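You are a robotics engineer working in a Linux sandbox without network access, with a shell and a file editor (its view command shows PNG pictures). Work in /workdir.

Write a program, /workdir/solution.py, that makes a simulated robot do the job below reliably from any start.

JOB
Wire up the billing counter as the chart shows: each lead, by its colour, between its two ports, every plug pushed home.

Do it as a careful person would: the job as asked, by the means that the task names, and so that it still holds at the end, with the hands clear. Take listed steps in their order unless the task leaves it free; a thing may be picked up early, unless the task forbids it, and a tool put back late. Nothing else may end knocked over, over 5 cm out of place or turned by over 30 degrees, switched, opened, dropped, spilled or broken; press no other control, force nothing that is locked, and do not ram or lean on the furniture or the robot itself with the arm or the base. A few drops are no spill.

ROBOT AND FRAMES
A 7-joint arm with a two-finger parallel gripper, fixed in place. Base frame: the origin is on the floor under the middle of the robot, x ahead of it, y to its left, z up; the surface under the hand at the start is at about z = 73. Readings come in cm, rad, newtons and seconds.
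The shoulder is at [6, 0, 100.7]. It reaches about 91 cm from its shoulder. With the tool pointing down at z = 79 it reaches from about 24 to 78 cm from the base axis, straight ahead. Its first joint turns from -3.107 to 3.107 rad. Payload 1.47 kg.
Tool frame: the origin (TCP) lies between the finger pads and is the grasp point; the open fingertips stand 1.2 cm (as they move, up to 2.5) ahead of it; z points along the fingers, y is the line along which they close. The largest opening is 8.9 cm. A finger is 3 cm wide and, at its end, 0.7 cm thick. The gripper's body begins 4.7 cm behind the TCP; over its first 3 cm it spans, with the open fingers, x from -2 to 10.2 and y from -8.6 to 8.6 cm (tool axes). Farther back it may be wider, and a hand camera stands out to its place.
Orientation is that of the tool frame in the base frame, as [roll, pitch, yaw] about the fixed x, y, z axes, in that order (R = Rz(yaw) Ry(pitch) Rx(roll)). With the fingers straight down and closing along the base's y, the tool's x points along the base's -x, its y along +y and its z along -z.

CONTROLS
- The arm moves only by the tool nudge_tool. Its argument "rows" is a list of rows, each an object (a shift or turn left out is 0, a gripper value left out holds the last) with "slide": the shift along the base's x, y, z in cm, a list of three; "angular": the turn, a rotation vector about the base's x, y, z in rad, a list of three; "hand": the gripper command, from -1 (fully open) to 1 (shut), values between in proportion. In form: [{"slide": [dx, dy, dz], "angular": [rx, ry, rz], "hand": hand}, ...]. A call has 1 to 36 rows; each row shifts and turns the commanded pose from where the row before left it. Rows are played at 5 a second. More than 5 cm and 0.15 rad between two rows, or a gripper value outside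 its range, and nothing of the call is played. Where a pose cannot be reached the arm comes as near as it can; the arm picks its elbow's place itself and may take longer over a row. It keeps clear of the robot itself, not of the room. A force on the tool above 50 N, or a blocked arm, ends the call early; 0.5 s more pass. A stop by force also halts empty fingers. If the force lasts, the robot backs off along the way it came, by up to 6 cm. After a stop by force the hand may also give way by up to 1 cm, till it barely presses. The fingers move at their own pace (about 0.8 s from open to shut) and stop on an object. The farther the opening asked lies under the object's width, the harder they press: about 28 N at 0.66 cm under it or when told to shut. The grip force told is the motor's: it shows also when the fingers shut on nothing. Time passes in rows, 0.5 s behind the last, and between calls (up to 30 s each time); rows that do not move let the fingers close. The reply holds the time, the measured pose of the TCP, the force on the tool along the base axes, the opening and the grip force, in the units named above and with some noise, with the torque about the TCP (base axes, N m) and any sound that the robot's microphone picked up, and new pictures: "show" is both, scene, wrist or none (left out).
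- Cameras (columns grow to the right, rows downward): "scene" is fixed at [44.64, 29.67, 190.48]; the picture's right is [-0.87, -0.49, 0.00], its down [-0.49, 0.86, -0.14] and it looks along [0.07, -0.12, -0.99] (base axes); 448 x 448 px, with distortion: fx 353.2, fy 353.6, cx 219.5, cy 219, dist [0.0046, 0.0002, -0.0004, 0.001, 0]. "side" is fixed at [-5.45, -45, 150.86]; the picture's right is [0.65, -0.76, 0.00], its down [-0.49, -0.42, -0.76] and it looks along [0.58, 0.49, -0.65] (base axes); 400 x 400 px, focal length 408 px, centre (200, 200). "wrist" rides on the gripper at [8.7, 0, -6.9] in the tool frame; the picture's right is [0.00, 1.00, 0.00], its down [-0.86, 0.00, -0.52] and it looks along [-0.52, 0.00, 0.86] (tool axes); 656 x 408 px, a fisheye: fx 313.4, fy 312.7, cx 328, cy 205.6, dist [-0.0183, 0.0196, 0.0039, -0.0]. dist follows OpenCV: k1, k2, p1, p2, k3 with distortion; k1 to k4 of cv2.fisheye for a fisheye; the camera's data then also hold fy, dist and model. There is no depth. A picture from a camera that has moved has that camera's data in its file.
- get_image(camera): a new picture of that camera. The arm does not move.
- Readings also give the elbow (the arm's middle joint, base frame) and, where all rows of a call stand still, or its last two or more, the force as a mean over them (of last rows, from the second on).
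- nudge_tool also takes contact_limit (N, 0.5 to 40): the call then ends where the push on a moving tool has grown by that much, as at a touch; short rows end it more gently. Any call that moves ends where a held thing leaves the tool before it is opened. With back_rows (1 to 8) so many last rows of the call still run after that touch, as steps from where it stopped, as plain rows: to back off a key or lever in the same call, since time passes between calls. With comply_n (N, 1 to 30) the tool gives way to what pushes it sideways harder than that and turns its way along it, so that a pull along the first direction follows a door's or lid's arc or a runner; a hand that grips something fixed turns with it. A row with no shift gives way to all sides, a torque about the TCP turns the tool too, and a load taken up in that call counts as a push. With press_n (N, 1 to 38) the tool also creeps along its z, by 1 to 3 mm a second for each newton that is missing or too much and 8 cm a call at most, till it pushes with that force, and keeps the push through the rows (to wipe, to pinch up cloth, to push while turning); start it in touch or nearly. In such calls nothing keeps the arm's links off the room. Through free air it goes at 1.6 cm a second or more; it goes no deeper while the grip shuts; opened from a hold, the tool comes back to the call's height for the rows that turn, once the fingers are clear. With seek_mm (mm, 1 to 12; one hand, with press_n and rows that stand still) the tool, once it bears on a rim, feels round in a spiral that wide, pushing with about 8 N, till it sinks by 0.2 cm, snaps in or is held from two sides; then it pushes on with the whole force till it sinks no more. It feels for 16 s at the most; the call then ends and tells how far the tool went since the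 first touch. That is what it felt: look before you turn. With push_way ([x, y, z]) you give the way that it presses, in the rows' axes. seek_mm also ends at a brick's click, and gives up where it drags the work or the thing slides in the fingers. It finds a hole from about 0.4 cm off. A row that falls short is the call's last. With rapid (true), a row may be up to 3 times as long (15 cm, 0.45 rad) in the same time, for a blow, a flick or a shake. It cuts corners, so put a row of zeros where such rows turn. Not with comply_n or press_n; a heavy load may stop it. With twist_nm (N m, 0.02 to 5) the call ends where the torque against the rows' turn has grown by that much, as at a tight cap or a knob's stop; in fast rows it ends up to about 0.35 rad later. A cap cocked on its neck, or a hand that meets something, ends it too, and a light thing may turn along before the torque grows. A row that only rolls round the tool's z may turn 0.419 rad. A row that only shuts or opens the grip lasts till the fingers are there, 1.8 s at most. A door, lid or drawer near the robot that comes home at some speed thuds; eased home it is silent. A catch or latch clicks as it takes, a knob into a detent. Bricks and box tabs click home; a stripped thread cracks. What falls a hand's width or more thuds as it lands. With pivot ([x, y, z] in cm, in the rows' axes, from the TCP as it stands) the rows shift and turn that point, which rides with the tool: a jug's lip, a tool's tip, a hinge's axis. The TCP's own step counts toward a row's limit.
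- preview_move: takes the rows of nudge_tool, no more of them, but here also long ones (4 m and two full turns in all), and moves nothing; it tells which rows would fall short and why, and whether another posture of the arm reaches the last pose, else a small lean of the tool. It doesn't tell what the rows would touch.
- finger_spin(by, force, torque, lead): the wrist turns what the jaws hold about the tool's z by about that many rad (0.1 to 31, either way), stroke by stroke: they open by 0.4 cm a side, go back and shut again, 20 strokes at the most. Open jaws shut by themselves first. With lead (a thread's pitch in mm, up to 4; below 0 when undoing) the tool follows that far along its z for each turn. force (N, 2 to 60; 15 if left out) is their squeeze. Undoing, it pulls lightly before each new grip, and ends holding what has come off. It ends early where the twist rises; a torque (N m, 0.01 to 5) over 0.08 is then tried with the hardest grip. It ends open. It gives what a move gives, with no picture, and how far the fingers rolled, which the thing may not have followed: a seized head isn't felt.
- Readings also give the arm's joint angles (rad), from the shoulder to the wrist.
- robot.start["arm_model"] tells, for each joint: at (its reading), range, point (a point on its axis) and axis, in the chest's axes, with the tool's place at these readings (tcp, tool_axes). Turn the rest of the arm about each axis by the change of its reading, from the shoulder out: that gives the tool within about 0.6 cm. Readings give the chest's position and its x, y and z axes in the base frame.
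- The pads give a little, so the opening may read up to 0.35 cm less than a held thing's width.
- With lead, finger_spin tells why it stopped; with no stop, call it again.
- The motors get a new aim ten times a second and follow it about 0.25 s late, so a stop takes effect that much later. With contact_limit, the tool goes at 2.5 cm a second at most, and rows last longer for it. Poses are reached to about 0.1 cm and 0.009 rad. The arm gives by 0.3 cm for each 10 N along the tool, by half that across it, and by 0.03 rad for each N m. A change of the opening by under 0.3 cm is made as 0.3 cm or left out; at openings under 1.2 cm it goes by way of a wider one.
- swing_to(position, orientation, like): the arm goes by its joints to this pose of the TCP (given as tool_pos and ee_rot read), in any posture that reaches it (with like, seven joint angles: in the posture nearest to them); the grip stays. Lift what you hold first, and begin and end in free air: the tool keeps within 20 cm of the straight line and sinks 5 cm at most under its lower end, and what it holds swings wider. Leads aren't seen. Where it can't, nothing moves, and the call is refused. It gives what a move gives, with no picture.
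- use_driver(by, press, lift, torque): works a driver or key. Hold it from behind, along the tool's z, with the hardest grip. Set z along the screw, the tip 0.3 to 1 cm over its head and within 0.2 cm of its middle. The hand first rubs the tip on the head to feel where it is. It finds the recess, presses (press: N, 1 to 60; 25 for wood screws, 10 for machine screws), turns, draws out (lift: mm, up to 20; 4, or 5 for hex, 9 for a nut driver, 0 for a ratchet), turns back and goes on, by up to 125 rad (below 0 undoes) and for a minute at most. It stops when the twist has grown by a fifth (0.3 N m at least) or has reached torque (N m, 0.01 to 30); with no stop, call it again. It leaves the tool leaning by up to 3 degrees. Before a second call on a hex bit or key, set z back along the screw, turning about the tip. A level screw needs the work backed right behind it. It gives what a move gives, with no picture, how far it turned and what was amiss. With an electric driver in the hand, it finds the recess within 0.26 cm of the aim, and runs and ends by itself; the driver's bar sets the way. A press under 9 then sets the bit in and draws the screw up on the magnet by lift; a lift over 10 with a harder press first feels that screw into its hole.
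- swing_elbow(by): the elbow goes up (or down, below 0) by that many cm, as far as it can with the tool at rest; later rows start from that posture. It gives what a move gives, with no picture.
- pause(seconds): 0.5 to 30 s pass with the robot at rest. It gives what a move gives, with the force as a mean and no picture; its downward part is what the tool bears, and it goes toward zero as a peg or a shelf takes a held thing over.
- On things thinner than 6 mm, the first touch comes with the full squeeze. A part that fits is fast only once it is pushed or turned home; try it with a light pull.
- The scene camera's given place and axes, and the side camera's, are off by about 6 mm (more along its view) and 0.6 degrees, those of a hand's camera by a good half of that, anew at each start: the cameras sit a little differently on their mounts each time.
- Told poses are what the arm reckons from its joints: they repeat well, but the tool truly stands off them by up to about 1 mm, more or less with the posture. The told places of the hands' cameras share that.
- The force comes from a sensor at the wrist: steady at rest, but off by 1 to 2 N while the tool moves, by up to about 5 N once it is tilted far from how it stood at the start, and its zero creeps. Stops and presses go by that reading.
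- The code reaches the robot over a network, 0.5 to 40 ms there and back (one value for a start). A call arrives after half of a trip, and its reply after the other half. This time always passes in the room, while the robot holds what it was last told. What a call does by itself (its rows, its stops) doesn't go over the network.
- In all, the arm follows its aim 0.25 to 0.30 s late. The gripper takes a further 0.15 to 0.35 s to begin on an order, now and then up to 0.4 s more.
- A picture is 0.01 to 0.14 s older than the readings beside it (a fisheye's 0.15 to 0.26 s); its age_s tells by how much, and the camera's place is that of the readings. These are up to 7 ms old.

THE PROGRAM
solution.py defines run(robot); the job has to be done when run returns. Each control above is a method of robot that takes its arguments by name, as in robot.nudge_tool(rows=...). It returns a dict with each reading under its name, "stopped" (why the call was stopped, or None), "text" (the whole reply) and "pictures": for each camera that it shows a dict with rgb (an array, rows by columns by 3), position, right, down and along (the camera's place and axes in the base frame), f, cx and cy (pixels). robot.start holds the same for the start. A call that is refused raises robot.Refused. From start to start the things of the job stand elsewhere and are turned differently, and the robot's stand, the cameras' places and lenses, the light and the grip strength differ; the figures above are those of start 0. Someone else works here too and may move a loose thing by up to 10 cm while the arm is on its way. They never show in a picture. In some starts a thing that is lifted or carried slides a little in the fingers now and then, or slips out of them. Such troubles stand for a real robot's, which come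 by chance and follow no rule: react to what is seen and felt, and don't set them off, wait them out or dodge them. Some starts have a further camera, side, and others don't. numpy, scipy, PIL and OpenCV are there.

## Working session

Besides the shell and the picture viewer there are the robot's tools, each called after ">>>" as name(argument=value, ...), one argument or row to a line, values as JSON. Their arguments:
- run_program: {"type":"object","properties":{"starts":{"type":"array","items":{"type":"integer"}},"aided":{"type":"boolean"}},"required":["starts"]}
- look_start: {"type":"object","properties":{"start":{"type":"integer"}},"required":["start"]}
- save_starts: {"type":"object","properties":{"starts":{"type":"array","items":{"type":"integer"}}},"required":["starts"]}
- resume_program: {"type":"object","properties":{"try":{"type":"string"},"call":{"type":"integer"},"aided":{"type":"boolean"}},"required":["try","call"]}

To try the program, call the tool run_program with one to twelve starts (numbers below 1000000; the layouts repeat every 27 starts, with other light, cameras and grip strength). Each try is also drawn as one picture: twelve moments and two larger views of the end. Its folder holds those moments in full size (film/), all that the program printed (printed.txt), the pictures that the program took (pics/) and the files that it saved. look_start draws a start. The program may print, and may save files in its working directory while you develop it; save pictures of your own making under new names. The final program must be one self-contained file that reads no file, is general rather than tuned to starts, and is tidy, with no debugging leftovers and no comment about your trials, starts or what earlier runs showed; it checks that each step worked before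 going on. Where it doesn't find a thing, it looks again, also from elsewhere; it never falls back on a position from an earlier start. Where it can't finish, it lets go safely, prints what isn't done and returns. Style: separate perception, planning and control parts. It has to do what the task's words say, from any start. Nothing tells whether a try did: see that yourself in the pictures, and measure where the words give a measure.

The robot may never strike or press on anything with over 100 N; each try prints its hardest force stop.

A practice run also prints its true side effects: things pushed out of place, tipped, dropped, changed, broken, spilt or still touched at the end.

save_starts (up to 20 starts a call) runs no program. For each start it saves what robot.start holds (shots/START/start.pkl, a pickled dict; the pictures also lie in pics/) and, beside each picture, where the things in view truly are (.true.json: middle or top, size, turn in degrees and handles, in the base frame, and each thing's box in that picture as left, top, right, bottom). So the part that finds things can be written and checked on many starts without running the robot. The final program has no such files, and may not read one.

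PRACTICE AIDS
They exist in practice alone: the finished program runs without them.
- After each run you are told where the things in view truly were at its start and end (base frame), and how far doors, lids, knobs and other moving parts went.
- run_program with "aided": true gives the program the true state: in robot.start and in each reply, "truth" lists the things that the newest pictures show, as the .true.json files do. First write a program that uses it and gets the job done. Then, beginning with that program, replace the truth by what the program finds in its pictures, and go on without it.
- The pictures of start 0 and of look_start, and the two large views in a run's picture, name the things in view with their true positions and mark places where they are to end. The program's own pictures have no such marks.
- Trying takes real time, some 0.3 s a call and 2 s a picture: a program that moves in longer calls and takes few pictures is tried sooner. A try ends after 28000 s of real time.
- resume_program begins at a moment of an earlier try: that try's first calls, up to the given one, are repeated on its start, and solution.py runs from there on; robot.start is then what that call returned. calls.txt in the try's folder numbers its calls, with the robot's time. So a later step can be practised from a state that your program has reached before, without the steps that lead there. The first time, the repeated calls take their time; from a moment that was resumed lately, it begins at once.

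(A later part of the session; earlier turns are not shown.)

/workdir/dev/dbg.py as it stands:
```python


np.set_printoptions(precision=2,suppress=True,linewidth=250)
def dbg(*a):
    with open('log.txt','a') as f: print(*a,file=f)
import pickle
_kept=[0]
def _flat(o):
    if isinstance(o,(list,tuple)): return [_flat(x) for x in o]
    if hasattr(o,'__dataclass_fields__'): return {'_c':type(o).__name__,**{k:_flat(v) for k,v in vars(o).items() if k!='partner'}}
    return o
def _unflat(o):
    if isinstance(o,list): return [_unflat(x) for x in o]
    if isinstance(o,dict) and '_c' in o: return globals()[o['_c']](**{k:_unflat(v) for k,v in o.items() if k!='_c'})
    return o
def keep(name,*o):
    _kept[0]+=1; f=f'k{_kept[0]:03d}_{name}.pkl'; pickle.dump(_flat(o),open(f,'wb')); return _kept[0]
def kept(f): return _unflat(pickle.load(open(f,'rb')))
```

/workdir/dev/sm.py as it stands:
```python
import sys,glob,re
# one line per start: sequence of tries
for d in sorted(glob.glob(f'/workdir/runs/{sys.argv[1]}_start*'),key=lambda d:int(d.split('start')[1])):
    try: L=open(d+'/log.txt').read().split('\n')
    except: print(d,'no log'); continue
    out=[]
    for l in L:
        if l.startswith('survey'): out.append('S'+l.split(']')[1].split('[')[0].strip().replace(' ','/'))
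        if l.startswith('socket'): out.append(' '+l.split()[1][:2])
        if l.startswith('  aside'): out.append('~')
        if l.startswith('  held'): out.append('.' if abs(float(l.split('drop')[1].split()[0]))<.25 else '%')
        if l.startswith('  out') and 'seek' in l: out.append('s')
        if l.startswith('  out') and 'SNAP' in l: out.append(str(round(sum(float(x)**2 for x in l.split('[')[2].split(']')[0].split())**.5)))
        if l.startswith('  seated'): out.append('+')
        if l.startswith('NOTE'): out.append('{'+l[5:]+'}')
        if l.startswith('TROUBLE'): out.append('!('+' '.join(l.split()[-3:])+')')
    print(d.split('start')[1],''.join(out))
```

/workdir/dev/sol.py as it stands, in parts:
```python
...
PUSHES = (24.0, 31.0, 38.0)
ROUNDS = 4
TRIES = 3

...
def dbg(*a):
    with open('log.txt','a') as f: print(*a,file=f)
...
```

>>> run_program(
  starts=[0,1,2,4],
)

```text
start 0: the program crashed; ended at 77 s after 30 calls; force stops 0; side effects: none; picture: runs/017_start0/film.png
truly, at the start (base frame, cm): yellow lead middle [34.6, 40.2, 73.4]; yellow plug middle [46.5, 48.9, 73.7], turned -66.0 degrees; yellow plug middle [48.0, 42.4, 73.8], turned -64.0 degrees; blue lead middle [42.4, 34.3, 73.3]; blue plug middle [56.4, 34.1, 73.6], turned -100.0 degrees; blue plug middle [54.6, 27.2, 73.6], turned -106.0 degrees; purple lead middle [36.5, 10.2, 73.4]; purple plug middle [49.9, 14.8, 73.6], turned -86.0 degrees; purple plug middle [50.2, 7.5, 73.6], turned -85.0 degrees; green lead middle [42.5, 4.1, 73.3]; green plug middle [56.6, 1.9, 73.7], turned -114.0 degrees; green plug middle [53.7, -4.7, 73.7], turned -114.0 degrees; red lead middle [35.6, -16.5, 73.3]; red plug middle [46.8, -8.0, 73.7], turned -68.0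 degrees; red plug middle [49.6, -14.7, 73.7], turned -68.0 degrees; orange lead middle [34.1, -26.5, 73.3]
truly, at the end (base frame, cm): yellow lead middle [34.6, 40.2, 73.4]; yellow plug middle [46.5, 48.9, 73.7], turned -66.0 degrees; yellow plug middle [48.0, 42.4, 73.8], turned -64.0 degrees; blue lead middle [42.4, 34.3, 73.3]; blue plug middle [56.4, 34.1, 73.6], turned -100.0 degrees; blue plug middle [54.6, 27.2, 73.6], turned -106.0 degrees; purple lead middle [36.5, 10.2, 73.4]; purple plug middle [49.9, 14.8, 73.6], turned -86.0 degrees; purple plug middle [50.2, 7.5, 73.6], turned -85.0 degrees; green lead middle [42.5, 4.1, 73.3]; green plug middle [56.6, 1.9, 73.7], turned -114.0 degrees; green plug middle [53.7, -4.7, 73.7], turned -114.0 degrees; red lead middle [35.6, -16.5, 73.3]; red plug middle [46.8, -8.0, 73.7], turned -68.0 degrees; red plug middle [49.6, -14.7, 73.7], turned -68.0 degrees; orange lead middle [34.1, -26.5, 73.3]
Traceback (most recent call last):
  File "solution.py", line 1547, in run
    job.wire()
    ~~~~~~~~^^
  File "solution.py", line 1533, in wire
    while (lead := next_lead(self.leads, self.row)) and lead.tries < MAX_TRIES:
                                                                     ^^^^^^^^^
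NameError: name 'MAX_TRIES' is not defined. Did you mean: 'MAX_ROWS'?

start 1: the program crashed; ended at 76 s after 29 calls; force stops 0; side effects: none; picture: runs/017_start1/film.png
truly, at the start (base frame, cm): yellow lead middle [43.4, 57.9, 73.3]; yellow plug middle [57.7, 58.4, 73.7], turned -103.0 degrees; yellow plug middle [56.1, 51.4, 73.7], turned -102.0 degrees; blue lead middle [38.5, 47.8, 73.3]; blue plug middle [51.5, 42.4, 73.6], turned -127.0 degrees; blue plug middle [47.1, 36.6, 73.6], turned -127.0 degrees; purple lead middle [38.6, 31.7, 73.3]; purple plug middle [52.0, 27.4, 73.6], turned -123.0 degrees; purple plug middle [48.1, 21.3, 73.6], turned -123.0 degrees; green lead middle [38.4, 14.4, 73.3]; green plug middle [52.6, 13.1, 73.7], turned -110.0 degrees; green plug middle [50.2, 6.3, 73.7], turned -110.0 degrees; red lead middle [38.6, -3.8, 73.3]; red plug middle [52.5, -5.8, 73.7], turned -113.0 degrees; red plug middle [49.7, -12.4, 73.7], turned -113.0 degrees; orange lead middle [43.0, -17.8, 73.3]
truly, at the end (base frame, cm): yellow lead middle [43.4, 57.9, 73.3]; yellow plug middle [57.7, 58.4, 73.7], turned -103.0 degrees; yellow plug middle [56.1, 51.4, 73.7], turned -102.0 degrees; blue lead middle [38.5, 47.8, 73.3]; blue plug middle [51.5, 42.4, 73.6], turned -127.0 degrees; blue plug middle [47.1, 36.6, 73.6], turned -127.0 degrees; purple lead middle [38.6, 31.7, 73.3]; purple plug middle [52.0, 27.4, 73.6], turned -123.0 degrees; purple plug middle [48.1, 21.3, 73.6], turned -123.0 degrees; green lead middle [38.4, 14.4, 73.3]; green plug middle [52.6, 13.1, 73.7], turned -110.0 degrees; green plug middle [50.2, 6.3, 73.7], turned -110.0 degrees; red lead middle [38.6, -3.8, 73.3]; red plug middle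 [52.5, -5.8, 73.7], turned -113.0 degrees; red plug middle [49.7, -12.4, 73.7], turned -113.0 degrees; orange lead middle [43.0, -17.8, 73.3]
Traceback (most recent call last):
  File "solution.py", line 1547, in run
    job.wire()
    ~~~~~~~~^^
  File "solution.py", line 1533, in wire
    while (lead := next_lead(self.leads, self.row)) and lead.tries < MAX_TRIES:
                                                                     ^^^^^^^^^
NameError: name 'MAX_TRIES' is not defined. Did you mean: 'MAX_ROWS'?

start 2: the program crashed; ended at 78 s after 30 calls; force stops 0; side effects: none; picture: runs/017_start2/film.png
truly, at the start (base frame, cm): yellow lead middle [40.1, 42.8, 73.3]; yellow plug middle [54.2, 44.9, 73.7], turned -96.0 degrees; yellow plug middle [53.4, 37.7, 73.7], turned -96.0 degrees; blue lead middle [42.1, 22.2, 73.3]; blue plug middle [55.4, 26.8, 73.6], turned -86.0 degrees; blue plug middle [56.0, 19.7, 73.6], turned -86.0 degrees; purple lead middle [39.1, 11.7, 73.3]; purple plug middle [53.1, 9.6, 73.6], turned -113.0 degrees; purple plug middle [50.2, 3.0, 73.6], turned -113.0 degrees; green lead middle [41.1, -6.2, 73.3]; green plug middle [54.6, -1.9, 73.7], turned -87.0 degrees; green plug middle [55.0, -9.1, 73.7], turned -87.0 degrees; red lead middle [38.7, -16.8, 73.4]; red plug middle [52.7, -12.8, 73.7], turned -91.0 degrees; red plug middle [51.8, -19.9, 73.7], turned -87.0 degrees; orange lead middle [36.3, -26.1, 73.4]
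truly, at the end (base frame, cm): yellow lead middle [40.1, 42.8, 73.3]; yellow plug middle [54.2, 44.9, 73.7], turned -96.0 degrees; yellow plug middle [53.4, 37.7, 73.7], turned -96.0 degrees; blue lead middle [42.1, 22.2, 73.3]; blue plug middle [55.4, 26.8, 73.6], turned -86.0 degrees; blue plug middle [56.0, 19.7, 73.6], turned -86.0 degrees; purple lead middle [39.1, 11.7, 73.3]; purple plug middle [53.1, 9.6, 73.6], turned -113.0 degrees; purple plug middle [50.2, 3.0, 73.6], turned -113.0 degrees; green lead middle [41.1, -6.2, 73.3]; green plug middle [54.6, -1.9, 73.7], turned -87.0 degrees; green plug middle [55.0, -9.1, 73.7], turned -87.0 degrees; red lead middle [38.7, -16.8, 73.4]; red plug middle [52.7, -12.8, 73.7], turned -91.0 degrees; red plug middle [51.8, -19.9, 73.7], turned -87.0 degrees; orange lead middle [36.3, -26.1, 73.4]
Traceback (most recent call last):
  File "solution.py", line 1547, in run
    job.wire()
    ~~~~~~~~^^
  File "solution.py", line 1533, in wire
    while (lead := next_lead(self.leads, self.row)) and lead.tries < MAX_TRIES:
                                                                     ^^^^^^^^^
NameError: name 'MAX_TRIES' is not defined. Did you mean: 'MAX_ROWS'?

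start 4: the program crashed; ended at 73 s after 30 calls; force stops 0; side effects: none; picture: runs/017_start4/film.png
truly, at the start (base frame, cm): yellow lead middle [29.9, 46.3, 73.3]; yellow plug middle [43.2, 51.4, 73.7], turned -84.0 degrees; yellow plug middle [44.0, 44.2, 73.7], turned -84.0 degrees; blue lead middle [35.0, 27.1, 73.3]; blue plug middle [47.9, 32.6, 73.6], turned -82.0 degrees; blue plug middle [49.0, 25.5, 73.6], turned -82.0 degrees; purple lead middle [31.3, 15.0, 73.3]; purple plug middle [44.7, 20.9, 73.6], turned -79.0 degrees; purple plug middle [44.7, 14.3, 73.6], turned -78.0 degrees; green lead middle [35.1, 6.0, 73.4]; green plug middle [49.3, 7.3, 73.7], turned -99.0 degrees; green plug middle [48.1, 0.4, 73.7], turned -105.0 degrees; red lead middle [35.4, -8.1, 73.3]; red plug middle [48.4, -13.6, 73.7], turned -128.0 degrees; red plug middle [44.0, -19.3, 73.7], turned -128.0 degrees; orange lead middle [37.5, -26.3, 73.3]
truly, at the end (base frame, cm): yellow lead middle [29.9, 46.3, 73.3]; yellow plug middle [43.2, 51.4, 73.7], turned -84.0 degrees; yellow plug middle [44.0, 44.2, 73.7], turned -84.0 degrees; blue lead middle [35.0, 27.1, 73.3]; blue plug middle [47.9, 32.6, 73.6], turned -82.0 degrees; blue plug middle [49.0, 25.5, 73.6], turned -82.0 degrees; purple lead middle [31.3, 15.0, 73.3]; purple plug middle [44.7, 20.9, 73.6], turned -79.0 degrees; purple plug middle [44.7, 14.3, 73.6], turned -78.0 degrees; green lead middle [35.1, 6.0, 73.4]; green plug middle [49.3, 7.3, 73.7], turned -99.0 degrees; green plug middle [48.1, 0.4, 73.7], turned -105.0 degrees; red lead middle [35.4, -8.1, 73.3]; red plug middle [48.4, -13.6, 73.7], turned -128.0 degrees; red plug middle [44.0, -19.3, 73.7], turned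 -128.0 degrees; orange lead middle [37.5, -26.3, 73.3]
Traceback (most recent call last):
  File "solution.py", line 1547, in run
    job.wire()
    ~~~~~~~~^^
  File "solution.py", line 1533, in wire
    while (lead := next_lead(self.leads, self.row)) and lead.tries < MAX_TRIES:
                                                                     ^^^^^^^^^
NameError: name 'MAX_TRIES' is not defined. Did you mean: 'MAX_ROWS'?
```

```bash
cd /workdir; python3 dev/sm.py 017
```

```text
0 S14/12
1 S13/12
2 S14/12
4 S14/12
```

```bash
cd /workdir; cat > dev/chk.py <<'E'
import sys,dis,builtins,types,ast,re
src=open(sys.argv[1]).read(); code=compile(src,'s','exec'); g={'__name__':'x'}
import types as T; m=T.ModuleType('x'); sys.modules['x']=m; exec(code,m.__dict__); g=m.__dict__
def walk(c):
    for i in dis.get_instructions(c):
        if i.opname=='LOAD_GLOBAL' and i.argval not in g and not hasattr(builtins,i.argval): print('undefined',i.argval,'in',c.co_name)
    for k in c.co_consts:
        if isinstance(k,types.CodeType): walk(k)
walk(code)
t=ast.parse(src)
names=[n.name for n in ast.walk(t) if isinstance(n,(ast.FunctionDef,ast.ClassDef))]+[x.id for n in t.body if isinstance(n,ast.Assign) for x in n.targets if isinstance(x,ast.Name)]+[a.asname or a.name for n in t.body if isinstance(n,(ast.Import,ast.ImportFrom)) for a in n.names]
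un=[n for n in set(names) if len(re.findall(r'\b'+n+r'\b',src))<2 and n not in('run','kept','__init__','__str__')]
if un: print('unused',un)
defs={n.name for n in ast.walk(t) if isinstance(n,ast.FunctionDef)}|{n.attr for n in ast.walk(t) if isinstance(n,ast.Attribute) and isinstance(n.ctx,ast.Store)}|{n.target.id for n in ast.walk(t) if isinstance(n,ast.AnnAssign)}
for n in ast.walk(t):
    if isinstance(n,ast.Attribute) and ast.unparse(n.value) in('self','self.arm','self.planner','self.row','self.model','self.arm.model','lead','socket','grasp','plug','job') and n.attr not in defs: print('attr?',ast.unparse(n))
E
sed -i 's/^ROUNDS = 4$//; s/^TRIES = 3$/MAX_TRIES = 6/; s/^PUSHES = .*/PUSHES = (20.0, 26.0, 32.0, 38.0)/' src/5_job.py; sed -n 1,14p src/5_job.py
cat > dev/build.sh <<'E'
#!/bin/bash
# build.sh [final | tails...]
cd /workdir; cat src/[1-9]*.py dev/dbg.py > dev/sol.py
if [ "$1" = final ]; then cat src/[1-9]*.py | grep -v '# DBG$' > solution.py; python3 dev/chk.py solution.py; exit; fi
cp dev/sol.py solution.py
for f in "$@"; do cat $f >> solution.py; done
python3 dev/chk.py solution.py
E
bash dev/build.sh; wc -l src/*
```

```text
# =============================================================================
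# The job
# =============================================================================

PUSHES = (20.0, 26.0, 32.0, 38.0)

MAX_TRIES = 6


class Job:
    """Surveys the counter, then takes each plug to its port and checks it."""

unused ['at_height']
  238 src/1_geometry.py
  527 src/2_perception.py
  351 src/3_planning.py
  126 src/4_control.py
  310 src/5_job.py
 1552 total
```

>>> run_program(
  starts=[0,1,4],
)

```text
start 0: the program ran to its end; ended at 855 s after 326 calls; force stops 0; side effects: none; picture: runs/018_start0/film.png
truly, at the start (base frame, cm): yellow lead middle [34.6, 40.2, 73.4]; yellow plug middle [46.5, 48.9, 73.7], turned -66.0 degrees; yellow plug middle [48.0, 42.4, 73.8], turned -64.0 degrees; blue lead middle [42.4, 34.3, 73.3]; blue plug middle [56.4, 34.1, 73.6], turned -100.0 degrees; blue plug middle [54.6, 27.2, 73.6], turned -106.0 degrees; purple lead middle [36.5, 10.2, 73.4]; purple plug middle [49.9, 14.8, 73.6], turned -86.0 degrees; purple plug middle [50.2, 7.5, 73.6], turned -85.0 degrees; green lead middle [42.5, 4.1, 73.3]; green plug middle [56.6, 1.9, 73.7], turned -114.0 degrees; green plug middle [53.7, -4.7, 73.7], turned -114.0 degrees; red lead middle [35.6, -16.5, 73.3]; red plug middle [46.8, -8.0, 73.7], turned -68.0 degrees; red plug middle [49.6, -14.7, 73.7], turned -68.0 degrees; orange lead middle [34.1, -26.5, 73.3]
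truly, at the end (base frame, cm): yellow lead middle [48.4, 28.1, 76.7]; yellow plug middle [60.1, 39.6, 77.0], turned -91.0 degrees; yellow plug middle [60.1, 15.3, 83.4], turned -91.0 degrees; blue lead middle [49.8, 32.8, 76.5]; blue plug middle [59.9, 49.5, 77.0], turned -88.0 degrees; blue plug middle [59.9, 19.4, 83.4], turned -90.0 degrees; purple lead middle [47.8, 19.3, 76.5]; purple plug middle [59.9, 29.5, 76.9], turned -88.0 degrees; purple plug middle [59.9, 11.0, 83.3], turned -90.0 degrees; green lead middle [46.6, -7.1, 74.8]; green plug middle [60.1, -3.2, 77.0], turned -90.0 degrees; green plug middle [60.1, -11.5, 77.0], turned -90.0 degrees; red lead middle [50.0, -12.8, 76.6]; red plug middle [59.8, 2.6, 83.3], turned -89.0 degrees; red plug middle [60.0, -29.5, 77.0], turned -91.0 degrees; orange lead middle [43.8, 12.4, 76.4]
Plugs that are not home: 1 orange

start 1: the program ran to its end; ended at 839 s after 320 calls; force stops 1, the hardest at 78 N; side effects: none; picture: runs/018_start1/film.png
truly, at the start (base frame, cm): yellow lead middle [43.4, 57.9, 73.3]; yellow plug middle [57.7, 58.4, 73.7], turned -103.0 degrees; yellow plug middle [56.1, 51.4, 73.7], turned -102.0 degrees; blue lead middle [38.5, 47.8, 73.3]; blue plug middle [51.5, 42.4, 73.6], turned -127.0 degrees; blue plug middle [47.1, 36.6, 73.6], turned -127.0 degrees; purple lead middle [38.6, 31.7, 73.3]; purple plug middle [52.0, 27.4, 73.6], turned -123.0 degrees; purple plug middle [48.1, 21.3, 73.6], turned -123.0 degrees; green lead middle [38.4, 14.4, 73.3]; green plug middle [52.6, 13.1, 73.7], turned -110.0 degrees; green plug middle [50.2, 6.3, 73.7], turned -110.0 degrees; red lead middle [38.6, -3.8, 73.3]; red plug middle [52.5, -5.8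, 73.7], turned -113.0 degrees; red plug middle [49.7, -12.4, 73.7], turned -113.0 degrees; orange lead middle [43.0, -17.8, 73.3]
truly, at the end (base frame, cm): yellow lead middle [48.4, 31.7, 76.7]; yellow plug middle [60.1, 44.5, 77.0], turned -89.0 degrees; yellow plug middle [60.1, 20.2, 83.4], turned -90.0 degrees; blue lead middle [47.3, 33.5, 76.1]; blue plug middle [57.6, 47.4, 73.6], turned -93.0 degrees; blue plug middle [59.8, 24.6, 83.5], turned -95.0 degrees; purple lead middle [47.6, 24.3, 76.7]; purple plug middle [59.9, 34.5, 77.0], turned -89.0 degrees; purple plug middle [59.9, 16.0, 83.3], turned -90.0 degrees; green lead middle [46.6, -2.7, 74.8]; green plug middle [60.1, 1.8, 77.0], turned -90.0 degrees; green plug middle [60.1, -6.5, 77.0], turned -90.0 degrees; red lead middle [50.1, -7.7, 76.6]; red plug middle [60.0, 7.6, 83.4], turned -90.0 degrees; red plug middle [60.0, -24.4, 77.0], turned -92.0 degrees; orange lead middle [48.1, 0.2, 76.9]
All plugs are home.

start 4: the program ran to its end; ended at 106 s after 44 calls; force stops 0; side effects: none; picture: runs/018_start4/film.png
truly, at the start (base frame, cm): yellow lead middle [29.9, 46.3, 73.3]; yellow plug middle [43.2, 51.4, 73.7], turned -84.0 degrees; yellow plug middle [44.0, 44.2, 73.7], turned -84.0 degrees; blue lead middle [35.0, 27.1, 73.3]; blue plug middle [47.9, 32.6, 73.6], turned -82.0 degrees; blue plug middle [49.0, 25.5, 73.6], turned -82.0 degrees; purple lead middle [31.3, 15.0, 73.3]; purple plug middle [44.7, 20.9, 73.6], turned -79.0 degrees; purple plug middle [44.7, 14.3, 73.6], turned -78.0 degrees; green lead middle [35.1, 6.0, 73.4]; green plug middle [49.3, 7.3, 73.7], turned -99.0 degrees; green plug middle [48.1, 0.4, 73.7], turned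 -105.0 degrees; red lead middle [35.4, -8.1, 73.3]; red plug middle [48.4, -13.6, 73.7], turned -128.0 degrees; red plug middle [44.0, -19.3, 73.7], turned -128.0 degrees; orange lead middle [37.5, -26.3, 73.3]
truly, at the end (base frame, cm): yellow lead middle [29.9, 46.3, 73.3]; yellow plug middle [43.2, 51.4, 73.7], turned -84.0 degrees; yellow plug middle [44.0, 44.2, 73.7], turned -84.0 degrees; blue lead middle [35.0, 27.1, 73.3]; blue plug middle [47.9, 32.6, 73.6], turned -82.0 degrees; blue plug middle [49.0, 25.5, 73.6], turned -82.0 degrees; purple lead middle [31.3, 15.0, 73.3]; purple plug middle [44.7, 20.9, 73.6], turned -79.0 degrees; purple plug middle [44.7, 14.3, 73.6], turned -78.0 degrees; green lead middle [35.1, 6.0, 73.4]; green plug middle [49.3, 7.3, 73.7], turned -99.0 degrees; green plug middle [48.0, 0.4, 73.7], turned -105.0 degrees; red lead middle [35.4, -8.1, 73.3]; red plug middle [48.4, -13.6, 73.7], turned -128.0 degrees; red plug middle [44.0, -19.3, 73.7], turned -128.0 degrees; orange lead middle [37.5, -26.3, 73.3]
Stopped: it found no way there; nothing moved.
Plugs that are not home: 2 blue, 2 yellow, 2 purple, 2 orange, 2 red, 2 green
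```

```bash
cd /workdir; python3 dev/sm.py 018
```

```text
0 S14/12 pu.27+ pu.20+ ye%!(into its port) ye.20+ ye.21+ bl.25+ bl%32+ gr.25+ gr.26+ re!(caught on something) re.17+ re.19+ or~ or.18+ or!(it swung round) or!(it swung round) or~ or~ or~ or~
1 S13/12 pu.22+ pu.26+ bl.21+ bl.13+ ye~ ye~ ye.31+ ye~!(caught on something) ye~!(caught on something) ye!(its way up) gr%26+ gr.19+ or.27+ or.26+ re~ re.21+ re%26+ ye.19+
4 S14/12 gr!(caught on something) gr
```

```bash
cd /workdir; ls; wc -l src/*.py; cat src/1_geometry.py
```

```text
dev
pics
runs
shots
solution.py
src
start0
tmp
  238 src/1_geometry.py
  527 src/2_perception.py
  351 src/3_planning.py
  126 src/4_control.py
  310 src/5_job.py
 1552 total
"""Wire up the billing counter as its chart shows.

Lengths are in cm, angles in rad and forces in N.  The file has five parts:
geometry, perception, planning, control and the job itself.
"""
import itertools
import math
from dataclasses import dataclass, field, replace
from functools import partial

import cv2
import numpy as np
from scipy import ndimage
from scipy.optimize import least_squares
from scipy.spatial.transform import Rotation

# =============================================================================
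# Geometry: frames, cameras and the shapes of the hand and the plugs
# =============================================================================

UP = np.array([0.0, 0.0, 1.0])
NOMINAL_TABLE_Z = 73.0
FULL_GAP = 8.9
FINGER_HALF_WIDTH = 1.5
BODY_LENGTH = 3.0
BOOT_LENGTH = 1.0
CORD_RADIUS = 0.2
CORD_LENGTH = 45.0


class Trouble(Exception):
    """A step did not work; the message says which."""


@dataclass(frozen=True)
class Kind:
    """A type of connector: its plug's body and nose, and its port's opening."""
    name: str
    width: float
    height: float
    nose: float
    opening: tuple
    round: bool = False


KINDS = (
    Kind("video", 2.2, 1.3, 0.9, (1.50, 0.55)),
    Kind("USB", 1.8, 1.2, 0.9, (1.30, 0.55)),
    Kind("modular", 1.7, 1.5, 1.3, (1.27, 0.87)),
    Kind("DC", 1.4, 1.4, 1.0, (0.65, 0.65), round=True),
)


def wrap(angle):
    return (angle + math.pi) % (2 * math.pi) - math.pi


def turn(rotation_vector):
    return cv2.Rodrigues(np.asarray(rotation_vector, float))[0]


def ahead(heading):
    return np.array([math.cos(heading), math.sin(heading), 0.0])


def leftward(heading):
    return ahead(heading + math.pi / 2)


def heading_of(vector):
    return math.atan2(vector[1], vector[0])


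def level_axes(heading, pitch=0.0, roll=0.0):
    """Axes (forward, left, up) of a thing; a positive pitch lifts its front."""
    return turn(UP * heading) @ turn([0, -pitch, 0]) @ turn([roll, 0, 0])


@dataclass(frozen=True, eq=False)
class Pose:
    """A position with axes (as columns)."""
    position: np.ndarray
    axes: np.ndarray

    def place(self, points):
        return np.asarray(points, float) @ self.axes.T + self.position

    def local(self, points):
        return (np.asarray(points, float) - self.position) @ self.axes

    def then(self, other):
        return Pose(self.place(other.position), self.axes @ other.axes)

    def inverse(self):
        return Pose(self.local([0, 0, 0]), self.axes.T)

    def shifted(self, by):
        return Pose(self.position + by, self.axes)

    def gap_to(self, other):
        """The shift and the turn, about the base's axes, that lead to another pose."""
        return other.position - self.position, Rotation.from_matrix(other.axes @ self.axes.T).as_rotvec()


def along(start, poses, step, step_turn=0.13):
    """Evenly spaced poses on straight lines from start through the given ones."""
    path = []
    for pose in poses:
        shift, rotation = start.gap_to(pose)
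        count = max(1, math.ceil(np.linalg.norm(shift) / step), math.ceil(np.linalg.norm(rotation) / step_turn))
        path += [Pose(start.position + shift * part, turn(rotation * part) @ start.axes)
                 for part in np.arange(1, count + 1) / count]
        start = pose
    return path


def tool_axes(heading, tilt, roll=0.0):
    """The tool's axes with the fingers down, tilted forward, the camera behind."""
    return level_axes(heading, 0.0, roll) @ turn([0, -tilt, 0]) @ np.diag([-1.0, 1.0, -1.0])


def fingertip_depth(gap):
    """How far the fingertips stand ahead of the TCP; the fingers ride on links."""
    return math.sqrt(5.5 ** 2 - (gap / 2 - 0.9) ** 2) - 2.99


def finger_boxes(gap):
    """Boxes (low corner, high corner) in the tool frame that hold both fingers."""
    tip, half = fingertip_depth(gap), gap / 2
    boxes = []
    for width, near, far, top, foot in ((1.5, 0.0, 0.6, 1.8, 0.0), (1.5, 0.0, 1.25, 4.0, 1.8),
                                        (1.8, 0.3, 1.9, 5.4, 4.1), (1.5, 0.3, 3.4, 7.5, 5.4)):
        boxes.append(([-width, half + near, tip - top], [width, half + far, tip - foot]))
        boxes.append(([-width, -half - far, tip - top], [width, -half - near, tip - foot]))
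    return np.array(boxes)


def box_points(low, high, spacing):
    """A grid of points that fills a box, its faces included."""
    axes = [np.linspace(a, b, int((b - a) / spacing) + 2) for a, b in zip(low, high)]
    return np.stack(np.meshgrid(*axes), -1).reshape(-1, 3)


def hand_points(gap):
    """Points in the tool frame that outline the fingers, the gripper's body, its camera and the wrist."""
    boxes = [*finger_boxes(gap), ([-2.0, -6.4, -7.7], [2.0, 6.4, -4.7]), ([2.0, -2.5, -8.5], [10.2, 2.5, -4.7])]
    rings = [radius * ahead(angle) - UP * back for angle in np.arange(16) * math.pi / 8
             for radius, back in ((3.75, 7.7), (3.75, 11.0), (4.5, 14.0), (4.5, 20.0))]
    return np.vstack([box_points(low, high, 1.0) for low, high in boxes] + rings)


@dataclass(frozen=True)
class Row:
    """The plane of the devices' fronts.  Its coordinates are (into it, left, height)."""
    heading: float
    distance: float
    table_z: float = NOMINAL_TABLE_Z

    @property
    def axes(self):
        return level_axes(self.heading)

    def to_base(self, point):
        return (np.asarray(point, float) + [self.distance, 0, self.table_z]) @ self.axes.T

    def to_row(self, point):
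        return np.asarray(point, float) @ self.axes - [self.distance, 0, self.table_z]

    def tool_pose(self, point, tilt=0.0, heading=0.0, roll=0.0):
        return Pose(self.to_base(point), tool_axes(self.heading + heading, tilt, roll))


@dataclass(frozen=True)
class View:
    """A picture with its camera and, for the hand's camera, the state of the hand."""
    rgb: np.ndarray
    position: np.ndarray
    axes: np.ndarray
    focal: np.ndarray
    centre: np.ndarray
    distortion: np.ndarray
    fisheye: bool
    tool: Pose = None
    gap: float = None

    @classmethod
    def of(cls, picture, tool=None, gap=None):
        axes = np.column_stack([picture["right"], picture["down"], picture["along"]])
        return cls(picture["rgb"], np.array(picture["position"], float),
                   Rotation.from_matrix(axes).as_matrix(),
                   np.array([picture["f"], picture.get("fy", picture["f"])]),
                   np.array([picture["cx"], picture["cy"]]),
                   np.array(picture.get("dist", np.zeros(5)), float),
                   picture.get("model") == "fisheye", tool, gap)

    def mounted(self, error):
        """The view with its camera shifted and turned by error, in its own axes."""
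        return replace(self, position=self.position + self.axes @ error[:3],
                       axes=self.axes @ turn(error[3:]))

    def _stretch(self, square):
        k = self.distortion
        if self.fisheye:
            return 1 + square * (k[0] + square * (k[1] + square * (k[2] + square * k[3])))
        return 1 + square * (k[0] + square * k[1])

    def project(self, points):
        local = (np.asarray(points, float) - self.position) @ self.axes
        side = np.hypot(local[..., 0], local[..., 1]) + 1e-9
        angle = np.minimum(np.arctan2(side, local[..., 2]), 1.5)
        radius = angle if self.fisheye else np.tan(angle)
        scale = radius * self._stretch(radius ** 2) / side
        return local[..., :2] * scale[..., None] * self.focal + self.centre

    def rays(self, pixels):
        flat = (np.asarray(pixels, float) - self.centre) / self.focal
        seen = np.linalg.norm(flat, axis=-1) + 1e-9
        radius = seen
        for _ in range(6):
            radius = seen / self._stretch(radius ** 2)
        angle = radius if self.fisheye else np.arctan(radius)
        across = flat * (np.sin(angle) / seen)[..., None]
        return np.concatenate([across, np.cos(angle)[..., None]], -1) @ self.axes.T

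    def at_height(self, pixels, z):
        rays = self.rays(pixels)
        return self.position + rays * ((z - self.position[2]) / np.minimum(rays[..., 2], -1e-3))[..., None]

    def sample(self, image, points):
        """The values of a picture-sized image where a 2-D array of points is seen."""
        pixels = self.project(points).astype(np.float32)
        return cv2.remap(image, pixels[..., 0], pixels[..., 1], cv2.INTER_LINEAR)


def plane_grid(origin, right, down, size, step):
    """Points of a plane, as rows by columns, from its top left corner."""
    columns, rows = (np.arange(round(length / step) + 1) * step for length in size)
    return origin + rows[:, None, None] * down + columns[None, :, None] * right
```

```bash
cd /workdir; cat src/3_planning.py
```

```text
# =============================================================================
# Planning: postures, viewpoints, grasps and the order of the work
# =============================================================================

class Kinematics:
    """The arm's model, used to choose between its postures before it moves."""

    def __init__(self, start):
        model = start["arm_model"]
        chest = Pose(np.array(start["chest position"]), np.array(start["chest axes"]).T)
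        self.zero, self.limits = np.array(model["at"]), np.array(model["range"])
        self.points = chest.place(model["point"])
        self.directions = np.array(model["axis"]) @ chest.axes.T
        self.tool = chest.then(Pose(np.array(model["tcp"]), np.array(model["tool_axes"]).T))
        self.shoulder = self.points[1]

    def forward(self, joints):
        """The tool's pose, and how each joint shifts it (in units of 30 cm) and turns it."""
        link, points, directions = Pose(np.zeros(3), np.eye(3)), [], []
        for point, direction, angle in zip(self.points, self.directions, joints - self.zero):
            points.append(link.place(point))
            directions.append(link.axes @ direction)
            rotation = turn(direction * angle)
            link = link.then(Pose(point - rotation @ point, rotation))
        tool = link.then(self.tool)
        return tool, np.hstack([np.cross(directions, tool.position - points) / 30, directions]).T

    def solve(self, pose, joints):
        """Joint angles near the given ones that reach a pose, or None."""
        low, high = self.limits[:, 0] + 0.03, self.limits[:, 1] - 0.03
        low[3] = 0.7
        for _ in range(25):
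            tool, jacobian = self.forward(joints)
            shift, rotation = tool.gap_to(pose)
            error = np.concatenate([shift / 30, rotation])
            if np.linalg.norm(error) < 3e-3:
                return joints
            free = np.ones(7, bool)
            for _ in range(2):
                usable = jacobian * free
                step = usable.T @ np.linalg.solve(usable @ usable.T + 1e-4 * np.eye(6), error)
                free &= ~(((joints <= low) & (step < 0)) | ((joints >= high) & (step > 0)))
            joints = np.clip(joints + step * min(1.0, 0.4 / np.abs(step).max()), low, high)
        return None

    def bearing(self, pose):
        return heading_of(pose.position - self.shoulder)

    def twist(self, pose):
        """How far the hand is turned to the right of the arm's bearing.

        With no twist the last joint is just beyond either end of its range, so the arm has two
        postures: side 1 for twists above zero, and side -1 for those below.
        """
        return wrap(self.bearing(pose) - heading_of(pose.axes[:, 1]) + math.pi / 2)

    def wind(self, pose, side):
        """How far the last joint is from its end stop in a side's posture; below zero the elbow has to help."""
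        return (side * self.twist(pose) + 1.5) % (2 * math.pi) - 1.5

    def posture(self, pose, side):
        """The plain, elbow-up joint angles for a pose, or None if it is out of reach."""
        last = side * max(self.wind(pose, side) - math.pi, -3.0)
        return self.solve(pose, np.array([self.bearing(pose), 0.3, 0.0, 1.9, 0.0, 0.8, last]))

    def reaches(self, pose):
        return self.posture(pose, 1 if self.twist(pose) > 0 else -1) is not None

    def for_side(self, pose, side):
        """The pose, turned just enough to suit a side."""
        lack = max(0.0, 0.15 - self.wind(pose, side))
        return Pose(pose.position, turn(-side * lack * UP) @ pose.axes)


def hub_pose(row, shoulder, lateral):
    """A pose high above the counter where the hand can turn freely."""
    into, left, _ = row.to_row(shoulder)
    return row.tool_pose([max(-22.0, min(into + 34, -16.0)), np.clip(lateral, left - 45, left + 45), 24.0])


def survey_pose(row, lateral, number, side):
    """Viewpoints along the row; they differ in turn, which reveals how the camera is mounted."""
    height, tilt, heading, roll = ((15.5, 0.3, -0.12, 0.0), (17.5, 0.15, -0.4, 0.0),
                                   (10.0, 0.22, -0.1, 0.25), (15.5, 0.35, 0.25, -0.15))[number % 4]
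    return row.tool_pose([-7.5, lateral, height], tilt, side * heading, side * roll)


def chart_pose(row, lateral):
    return row.tool_pose([-17.0, lateral, 45.0], 0.65)


def inspection_pose(row, socket):
    return row.tool_pose([-5.5, socket.lateral, socket.height + 7.0], 0.4)


# --- leads and their order -------------------------------------------------------

@dataclass(eq=False)
class Socket:
    """A port that the chart gives a colour, with the plug as it is to sit in it.

    seen_out is how far out its plug seemed to stand just after it had snapped in.
    """
    port: Port
    home: Plug
    lateral: float
    height: float
    seated: bool = False
    seen_out: float = 0.0

    def plug_pose(self, out):
        """The pose of a plug that is lined up with the port and stands some way out of it."""
        return self.home.pose.shifted(-out * self.home.pose.axes[:, 0])


@dataclass(eq=False)
class Lead:
    """A lead with its two sockets, the left one first, and its loose plugs as they were last seen."""
    colour: str
    kind: Kind
    sockets: list
    loose: list = field(default_factory=list)
    tries: int = 0

    @property
    def empty(self):
        return [socket for socket in self.sockets if not socket.seated]

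    def remember(self, plugs):
        """Note newly seen plugs, and keep old ones only for those that were not seen."""
        def apart(old):
            return min((np.linalg.norm(old.pose.position - new.pose.position) for new in plugs), default=0.0)

        self.loose = (plugs + sorted(self.loose, key=apart, reverse=True))[:len(self.empty)]


def match_chart(row, ports, chart):
    """The leads that the chart asks for, or an empty list if the ports don't match it."""
    ports = sorted(ports, key=lambda port: -row.to_row(port.centre)[1])
    heights = np.array([port.centre[2] for port in ports])
    upper = heights > (heights.min() + heights.max()) / 2
    if [upper.sum(), (~upper).sum()] != [len(tier) for tier in chart]:
        return []
    tiers = {True: iter(chart[0]), False: iter(chart[1])}
    colours = [next(tiers[bool(high)]) for high in upper]
    leads = []
    for colour in dict.fromkeys(colours):
        ends = [port for port, each in zip(ports, colours) if each == colour]
        kind = KINDS[np.prod([port.outlines for port in ends], 0).argmax()]
        homes = [Plug(colour, kind, Pose(port.centre - BODY_LENGTH / 2 * ahead(row.heading), row.axes)) for port in ends]
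        leads.append(Lead(colour, kind, [Socket(port, home, *row.to_row(port.centre)[1:])
                                         for port, home in zip(ends, homes)]))
    return leads


def covering_risk(lead, leads, row):
    """Roughly how many loose plugs of other leads the loop of a lead will lie on once it is plugged in."""
    left, right = (socket.lateral for socket in lead.sockets)
    angles = np.linspace(0, math.pi, 40)
    depth = (CORD_LENGTH - 0.65 * (left - right)) / 2
    loop = np.column_stack([-3 - depth * np.sin(angles).clip(0) ** 0.7,
                            (left + right) / 2 + (left - right) / 2 * np.cos(angles)])
    places = [row.to_row(plug.pose.position)[:2] for other in leads if other is not lead for plug in other.loose]
    return sum(math.exp(-np.sum((loop - place) ** 2, 1).min() / 4.0 ** 2) for place in places)


def next_lead(leads, row):
    """The lead to work on: one that is half done, else the one that will bury least; hard ones wait their turn."""
    return min((lead for lead in leads if lead.empty), default=None,
               key=lambda lead: (lead.tries // 3, len(lead.empty), covering_risk(lead, leads, row)))


def pairing_cost(lead, plug, socket, row):
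    """The cost of taking a plug to a socket first, if that crosses the lead or drapes it over its other plug."""
    others = [row.to_row(each.pose.position)[1] for each in lead.loose if each is not plug]
    if not others:
        return 0.0
    away = np.sign(row.to_row(plug.pose.position)[1] - others[0])
    crossed = (away > 0) != (socket is lead.sockets[0])
    return 9.0 * crossed + float(np.clip(8.0 - away * (socket.lateral - others[0]), 0, 8))


# --- grasps and carrying -------------------------------------------------------------

TILTS = (0.25, 0.34, 0.43, 0.52)
WIND_RANGE = (-0.3, 3.6)
CORRIDOR = -8.0
STANDOFF = 2.7
HOVER = 6.0


@dataclass(frozen=True, eq=False)
class Grasp:
    """Where and how wide to grip.  Only a direct grasp is fit to push the plug into its port."""
    spot: Pose
    tool: Pose
    opening: float
    width: float
    direct: bool
    cost: float
    side: int = 0

    def crowding(self, clutter):
        """How much of the clutter, in square cm as seen from above, the fingers would come down on or enclose."""
        local = self.spot.local(clutter)
        inside = (np.abs(local[:, 0]) < FINGER_HALF_WIDTH + 0.15) & (np.abs(local[:, 1]) < self.opening / 2 + 0.65)
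        return len(np.unique(clutter[inside, :2].round(2), axis=0)) * CLUTTER_STEP ** 2


def grasp_at(spot, table_z, tilt, width, spare, direct, cost):
    """A grasp with the middle of the fingertips over a level spot, along its x, and just clear of the counter."""
    axes = tool_axes(heading_of(spot.axes[:, 0]), tilt)
    tip = np.array([*spot.position[:2], table_z + min(0.15, width / 6) + FINGER_HALF_WIDTH * math.sin(tilt)])
    return Grasp(spot, Pose(tip - axes[:, 2] * fingertip_depth(width), axes), width + spare, width, direct, cost)


def possible_grasps(plug, cord, table_z):
    """Grasps on a lying plug's body, from behind or from the front, and on its cord."""
    level, width = Pose(plug.pose.position, level_axes(plug.heading)), plug.kind.width
    for spare, narrow in ((1.6, 0.0), (0.9, 0.6)):
        for back, tilt in itertools.product((0.6, 1.0, 1.4), TILTS):
            spot = level.shifted(-(back - (tilt - TILTS[0])) * level.axes[:, 0])
            yield grasp_at(spot, table_z, tilt, width, spare, True, narrow + back + 3 * tilt)
        for back, tilt, flip in itertools.product((-1.8, -0.9, 0.0, 0.9, 2.0), (0.0, 0.25, 0.5), (0.0, math.pi)):
            spot = Pose(level.place([-back, 0, 0]), level_axes(plug.heading + flip))
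            yield grasp_at(spot, table_z, tilt, width, spare, False, 6 + narrow + abs(back) + abs(tilt - 0.2) + flip)
    for (index, spot), tilt in itertools.product(list(enumerate(cord))[3::2], (0.0, 0.2)):
        yield grasp_at(spot, table_z, tilt, 2 * CORD_RADIUS, 1.2, False, 11 + 0.15 * index + tilt)


def centred(held):
    """A plug's pose in the tool frame once the pads have squared it up between them."""
    forward = held.axes[:, 0] * [1, 0, 1]
    forward /= np.linalg.norm(forward)
    left = np.array([0.0, 1.0, 0.0])
    return Pose(held.position * [1, 0, 1], np.column_stack([forward, left, np.cross(forward, left)]))


class Planner:
    """Chooses grasps and ways that the arm can reach and that keep the hand off the devices."""

    def __init__(self, model, row, leads):
        self.model, self.row = model, row
        self.sockets = [socket for lead in leads for socket in lead.sockets]

    def seated_plugs(self):
        return [socket.home for socket in self.sockets if socket.seated]

    def clearance(self, tool, gap, rise=0.0):
        """How far the hand stays from the devices and the seated plugs, also on a way up by rise."""
        hand = tool.place(hand_points(gap))
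        room = -self.row.to_row(hand)[:, 0].max()
        for plug in self.seated_plugs():
            local = plug.pose.local(hand) + [BOOT_LENGTH / 2, 0, 0]
            local[:, 2] -= np.clip(local[:, 2], -rise, 0)
            half = np.array([BODY_LENGTH + BOOT_LENGTH, plug.kind.width, plug.kind.height]) / 2
            room = min(room, (np.abs(local) - half).max(1).min())
        return room

    def suits(self, tool, side):
        return WIND_RANGE[0] < self.model.wind(tool, side) < WIND_RANGE[1] and self.model.reaches(tool)

    def side_for(self, tools):
        """The side that suits all the poses best, or 0 if none does."""
        def strain(side):
            winds = [self.model.wind(tool, side) for tool in tools]
            return max(0.1 - min(winds), max(winds) - math.pi)

        side = min((1, -1), key=strain)
        return side if all(self.suits(tool, side) for tool in tools) else 0

    def choose_grasp(self, plug, socket, cord, clutter):
        """The cheapest grasp on a lying plug that is free and within reach, or None."""
        grasps = []
        for grasp in possible_grasps(plug, cord, self.row.table_z):
            crowding = grasp.crowding(clutter)
            grasps.append(replace(grasp, cost=grasp.cost + 15 * (crowding > 0.15) + 8 * crowding))
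        grasps += [replace(grasp, direct=False, cost=grasp.cost + 4.5) for grasp in grasps if grasp.direct]
        for grasp in sorted(grasps, key=lambda grasp: grasp.cost):
            tools = [grasp.tool, grasp.tool.shifted(UP * HOVER)]
            if grasp.direct:
                tools.append(socket.plug_pose(-0.3).then(plug.pose.inverse()).then(grasp.tool))
            side = self.clearance(grasp.tool, grasp.opening, 15.0) > 0.35 and self.side_for(tools)
            if side:
                return replace(grasp, side=side)
        return None

    def within_reach(self, pose):
        """The pose, drawn in towards the shoulder as far as the arm needs."""
        for _ in range(20):
            if self.model.reaches(pose):
                break
            pose = pose.shifted(-1.5 * ahead(self.model.bearing(pose)))
        return pose

    def way_to(self, start, goal, side):
        """Poses that take the empty hand over the cords, turn it the way its side allows, and lower it to a goal."""
        shift, rotation = start.gap_to(goal)
        if np.linalg.norm(shift) < 4.0 and np.linalg.norm(rotation) < 0.5:
            return [goal]
        ends = []
        for pose in (start, goal):
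            into, left, height = self.row.to_row(pose.position)
            away = max(0.0, 3.0 - self.clearance(pose, FULL_GAP))
            ends.append(self.within_reach(Pose(self.row.to_base([into - away, left, max(height, 16.0)]), pose.axes)))
        change = side * (self.model.wind(ends[0], side) - self.model.wind(ends[1], side))
        if abs(change) > 1.0:
            into, left, height = self.row.to_row(ends[1].position)
            place = self.row.to_base([min(into, -14.0), left, height])
            ends[1:1] = [self.within_reach(Pose(place, axes)) for axes in (turn(UP * change / 2) @ start.axes, goal.axes)]
        return ends + [goal]

    def can_push(self, socket, held):
        """Whether a plug that is held like this can be pushed all the way home."""
        tool = socket.plug_pose(0.0).then(held.inverse())
        return self.clearance(tool, socket.home.kind.width) > 0.15 and self.model.reaches(tool)

    def carrying_way(self, start, socket):
        """Poses that take a plug up, along the row above the cords, and before a socket."""
        goal = socket.plug_pose(socket.home.kind.nose + STANDOFF)
        begin, end = self.row.to_row(start.position), self.row.to_row(goal.position)
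        low, high = sorted((begin[1], end[1]))
        height = 1.5 + max(each.height for each in self.sockets
                           if each is socket or (each.seated and low - 8 < each.lateral < high + 8))
        return [start.shifted(UP * 2.0),
                Pose(self.row.to_base([min(begin[0], CORRIDOR), begin[1], height]), start.axes),
                Pose(self.row.to_base([CORRIDOR, end[1], height]), goal.axes), goal]

    def free_spot(self, plug, lead, grasp, overview):
        """The tool's pose for putting a plug down where it lies clear and faces the row, or None."""
        here = self.row.to_row(plug.pose.position)
        laterals = [socket.lateral for socket in self.sockets]
        anchors = [socket.lateral for socket in lead.sockets if socket.seated]
        pad = box_points([-4.5, -3.0, 0.3], [3.5, 3.0, 0.3], 0.3)
        spots = []
        for into, left in itertools.product(np.arange(-23, -8, 1.5), np.arange(min(laterals), max(laterals), 1.5)):
            shift = math.hypot(into - here[0], left - here[1])
            if 3 < shift < 22 and all(math.hypot(into, left - anchor) < 0.7 * CORD_LENGTH for anchor in anchors):
                bare = bare_share(overview, self.row.to_base(pad + [into, left, 0]))
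                cost = 150 * (1 - bare) + 0.25 * shift + 0.1 * abs(left - lead.empty[0].lateral)
                spots.append((cost + 0.5 * max(0.0, into - here[0]), self.row.to_base([into, left, here[2]])))
        for part in (1.0, 0.7, 0.4, 0.0):
            for _, point in sorted(spots, key=lambda spot: spot[0])[:25]:
                bearing = wrap(heading_of(point - self.model.shoulder) - self.row.heading)
                change = wrap(self.row.heading + np.clip(bearing, -0.4, 0.4) - plug.heading)
                tool = Pose(point, turn(UP * part * change) @ plug.pose.axes).then(plug.pose.inverse()).then(grasp.tool)
                if self.clearance(tool, grasp.opening, 15.0) > 1.0 and self.suits(tool, grasp.side):
                    return tool
        return None
```

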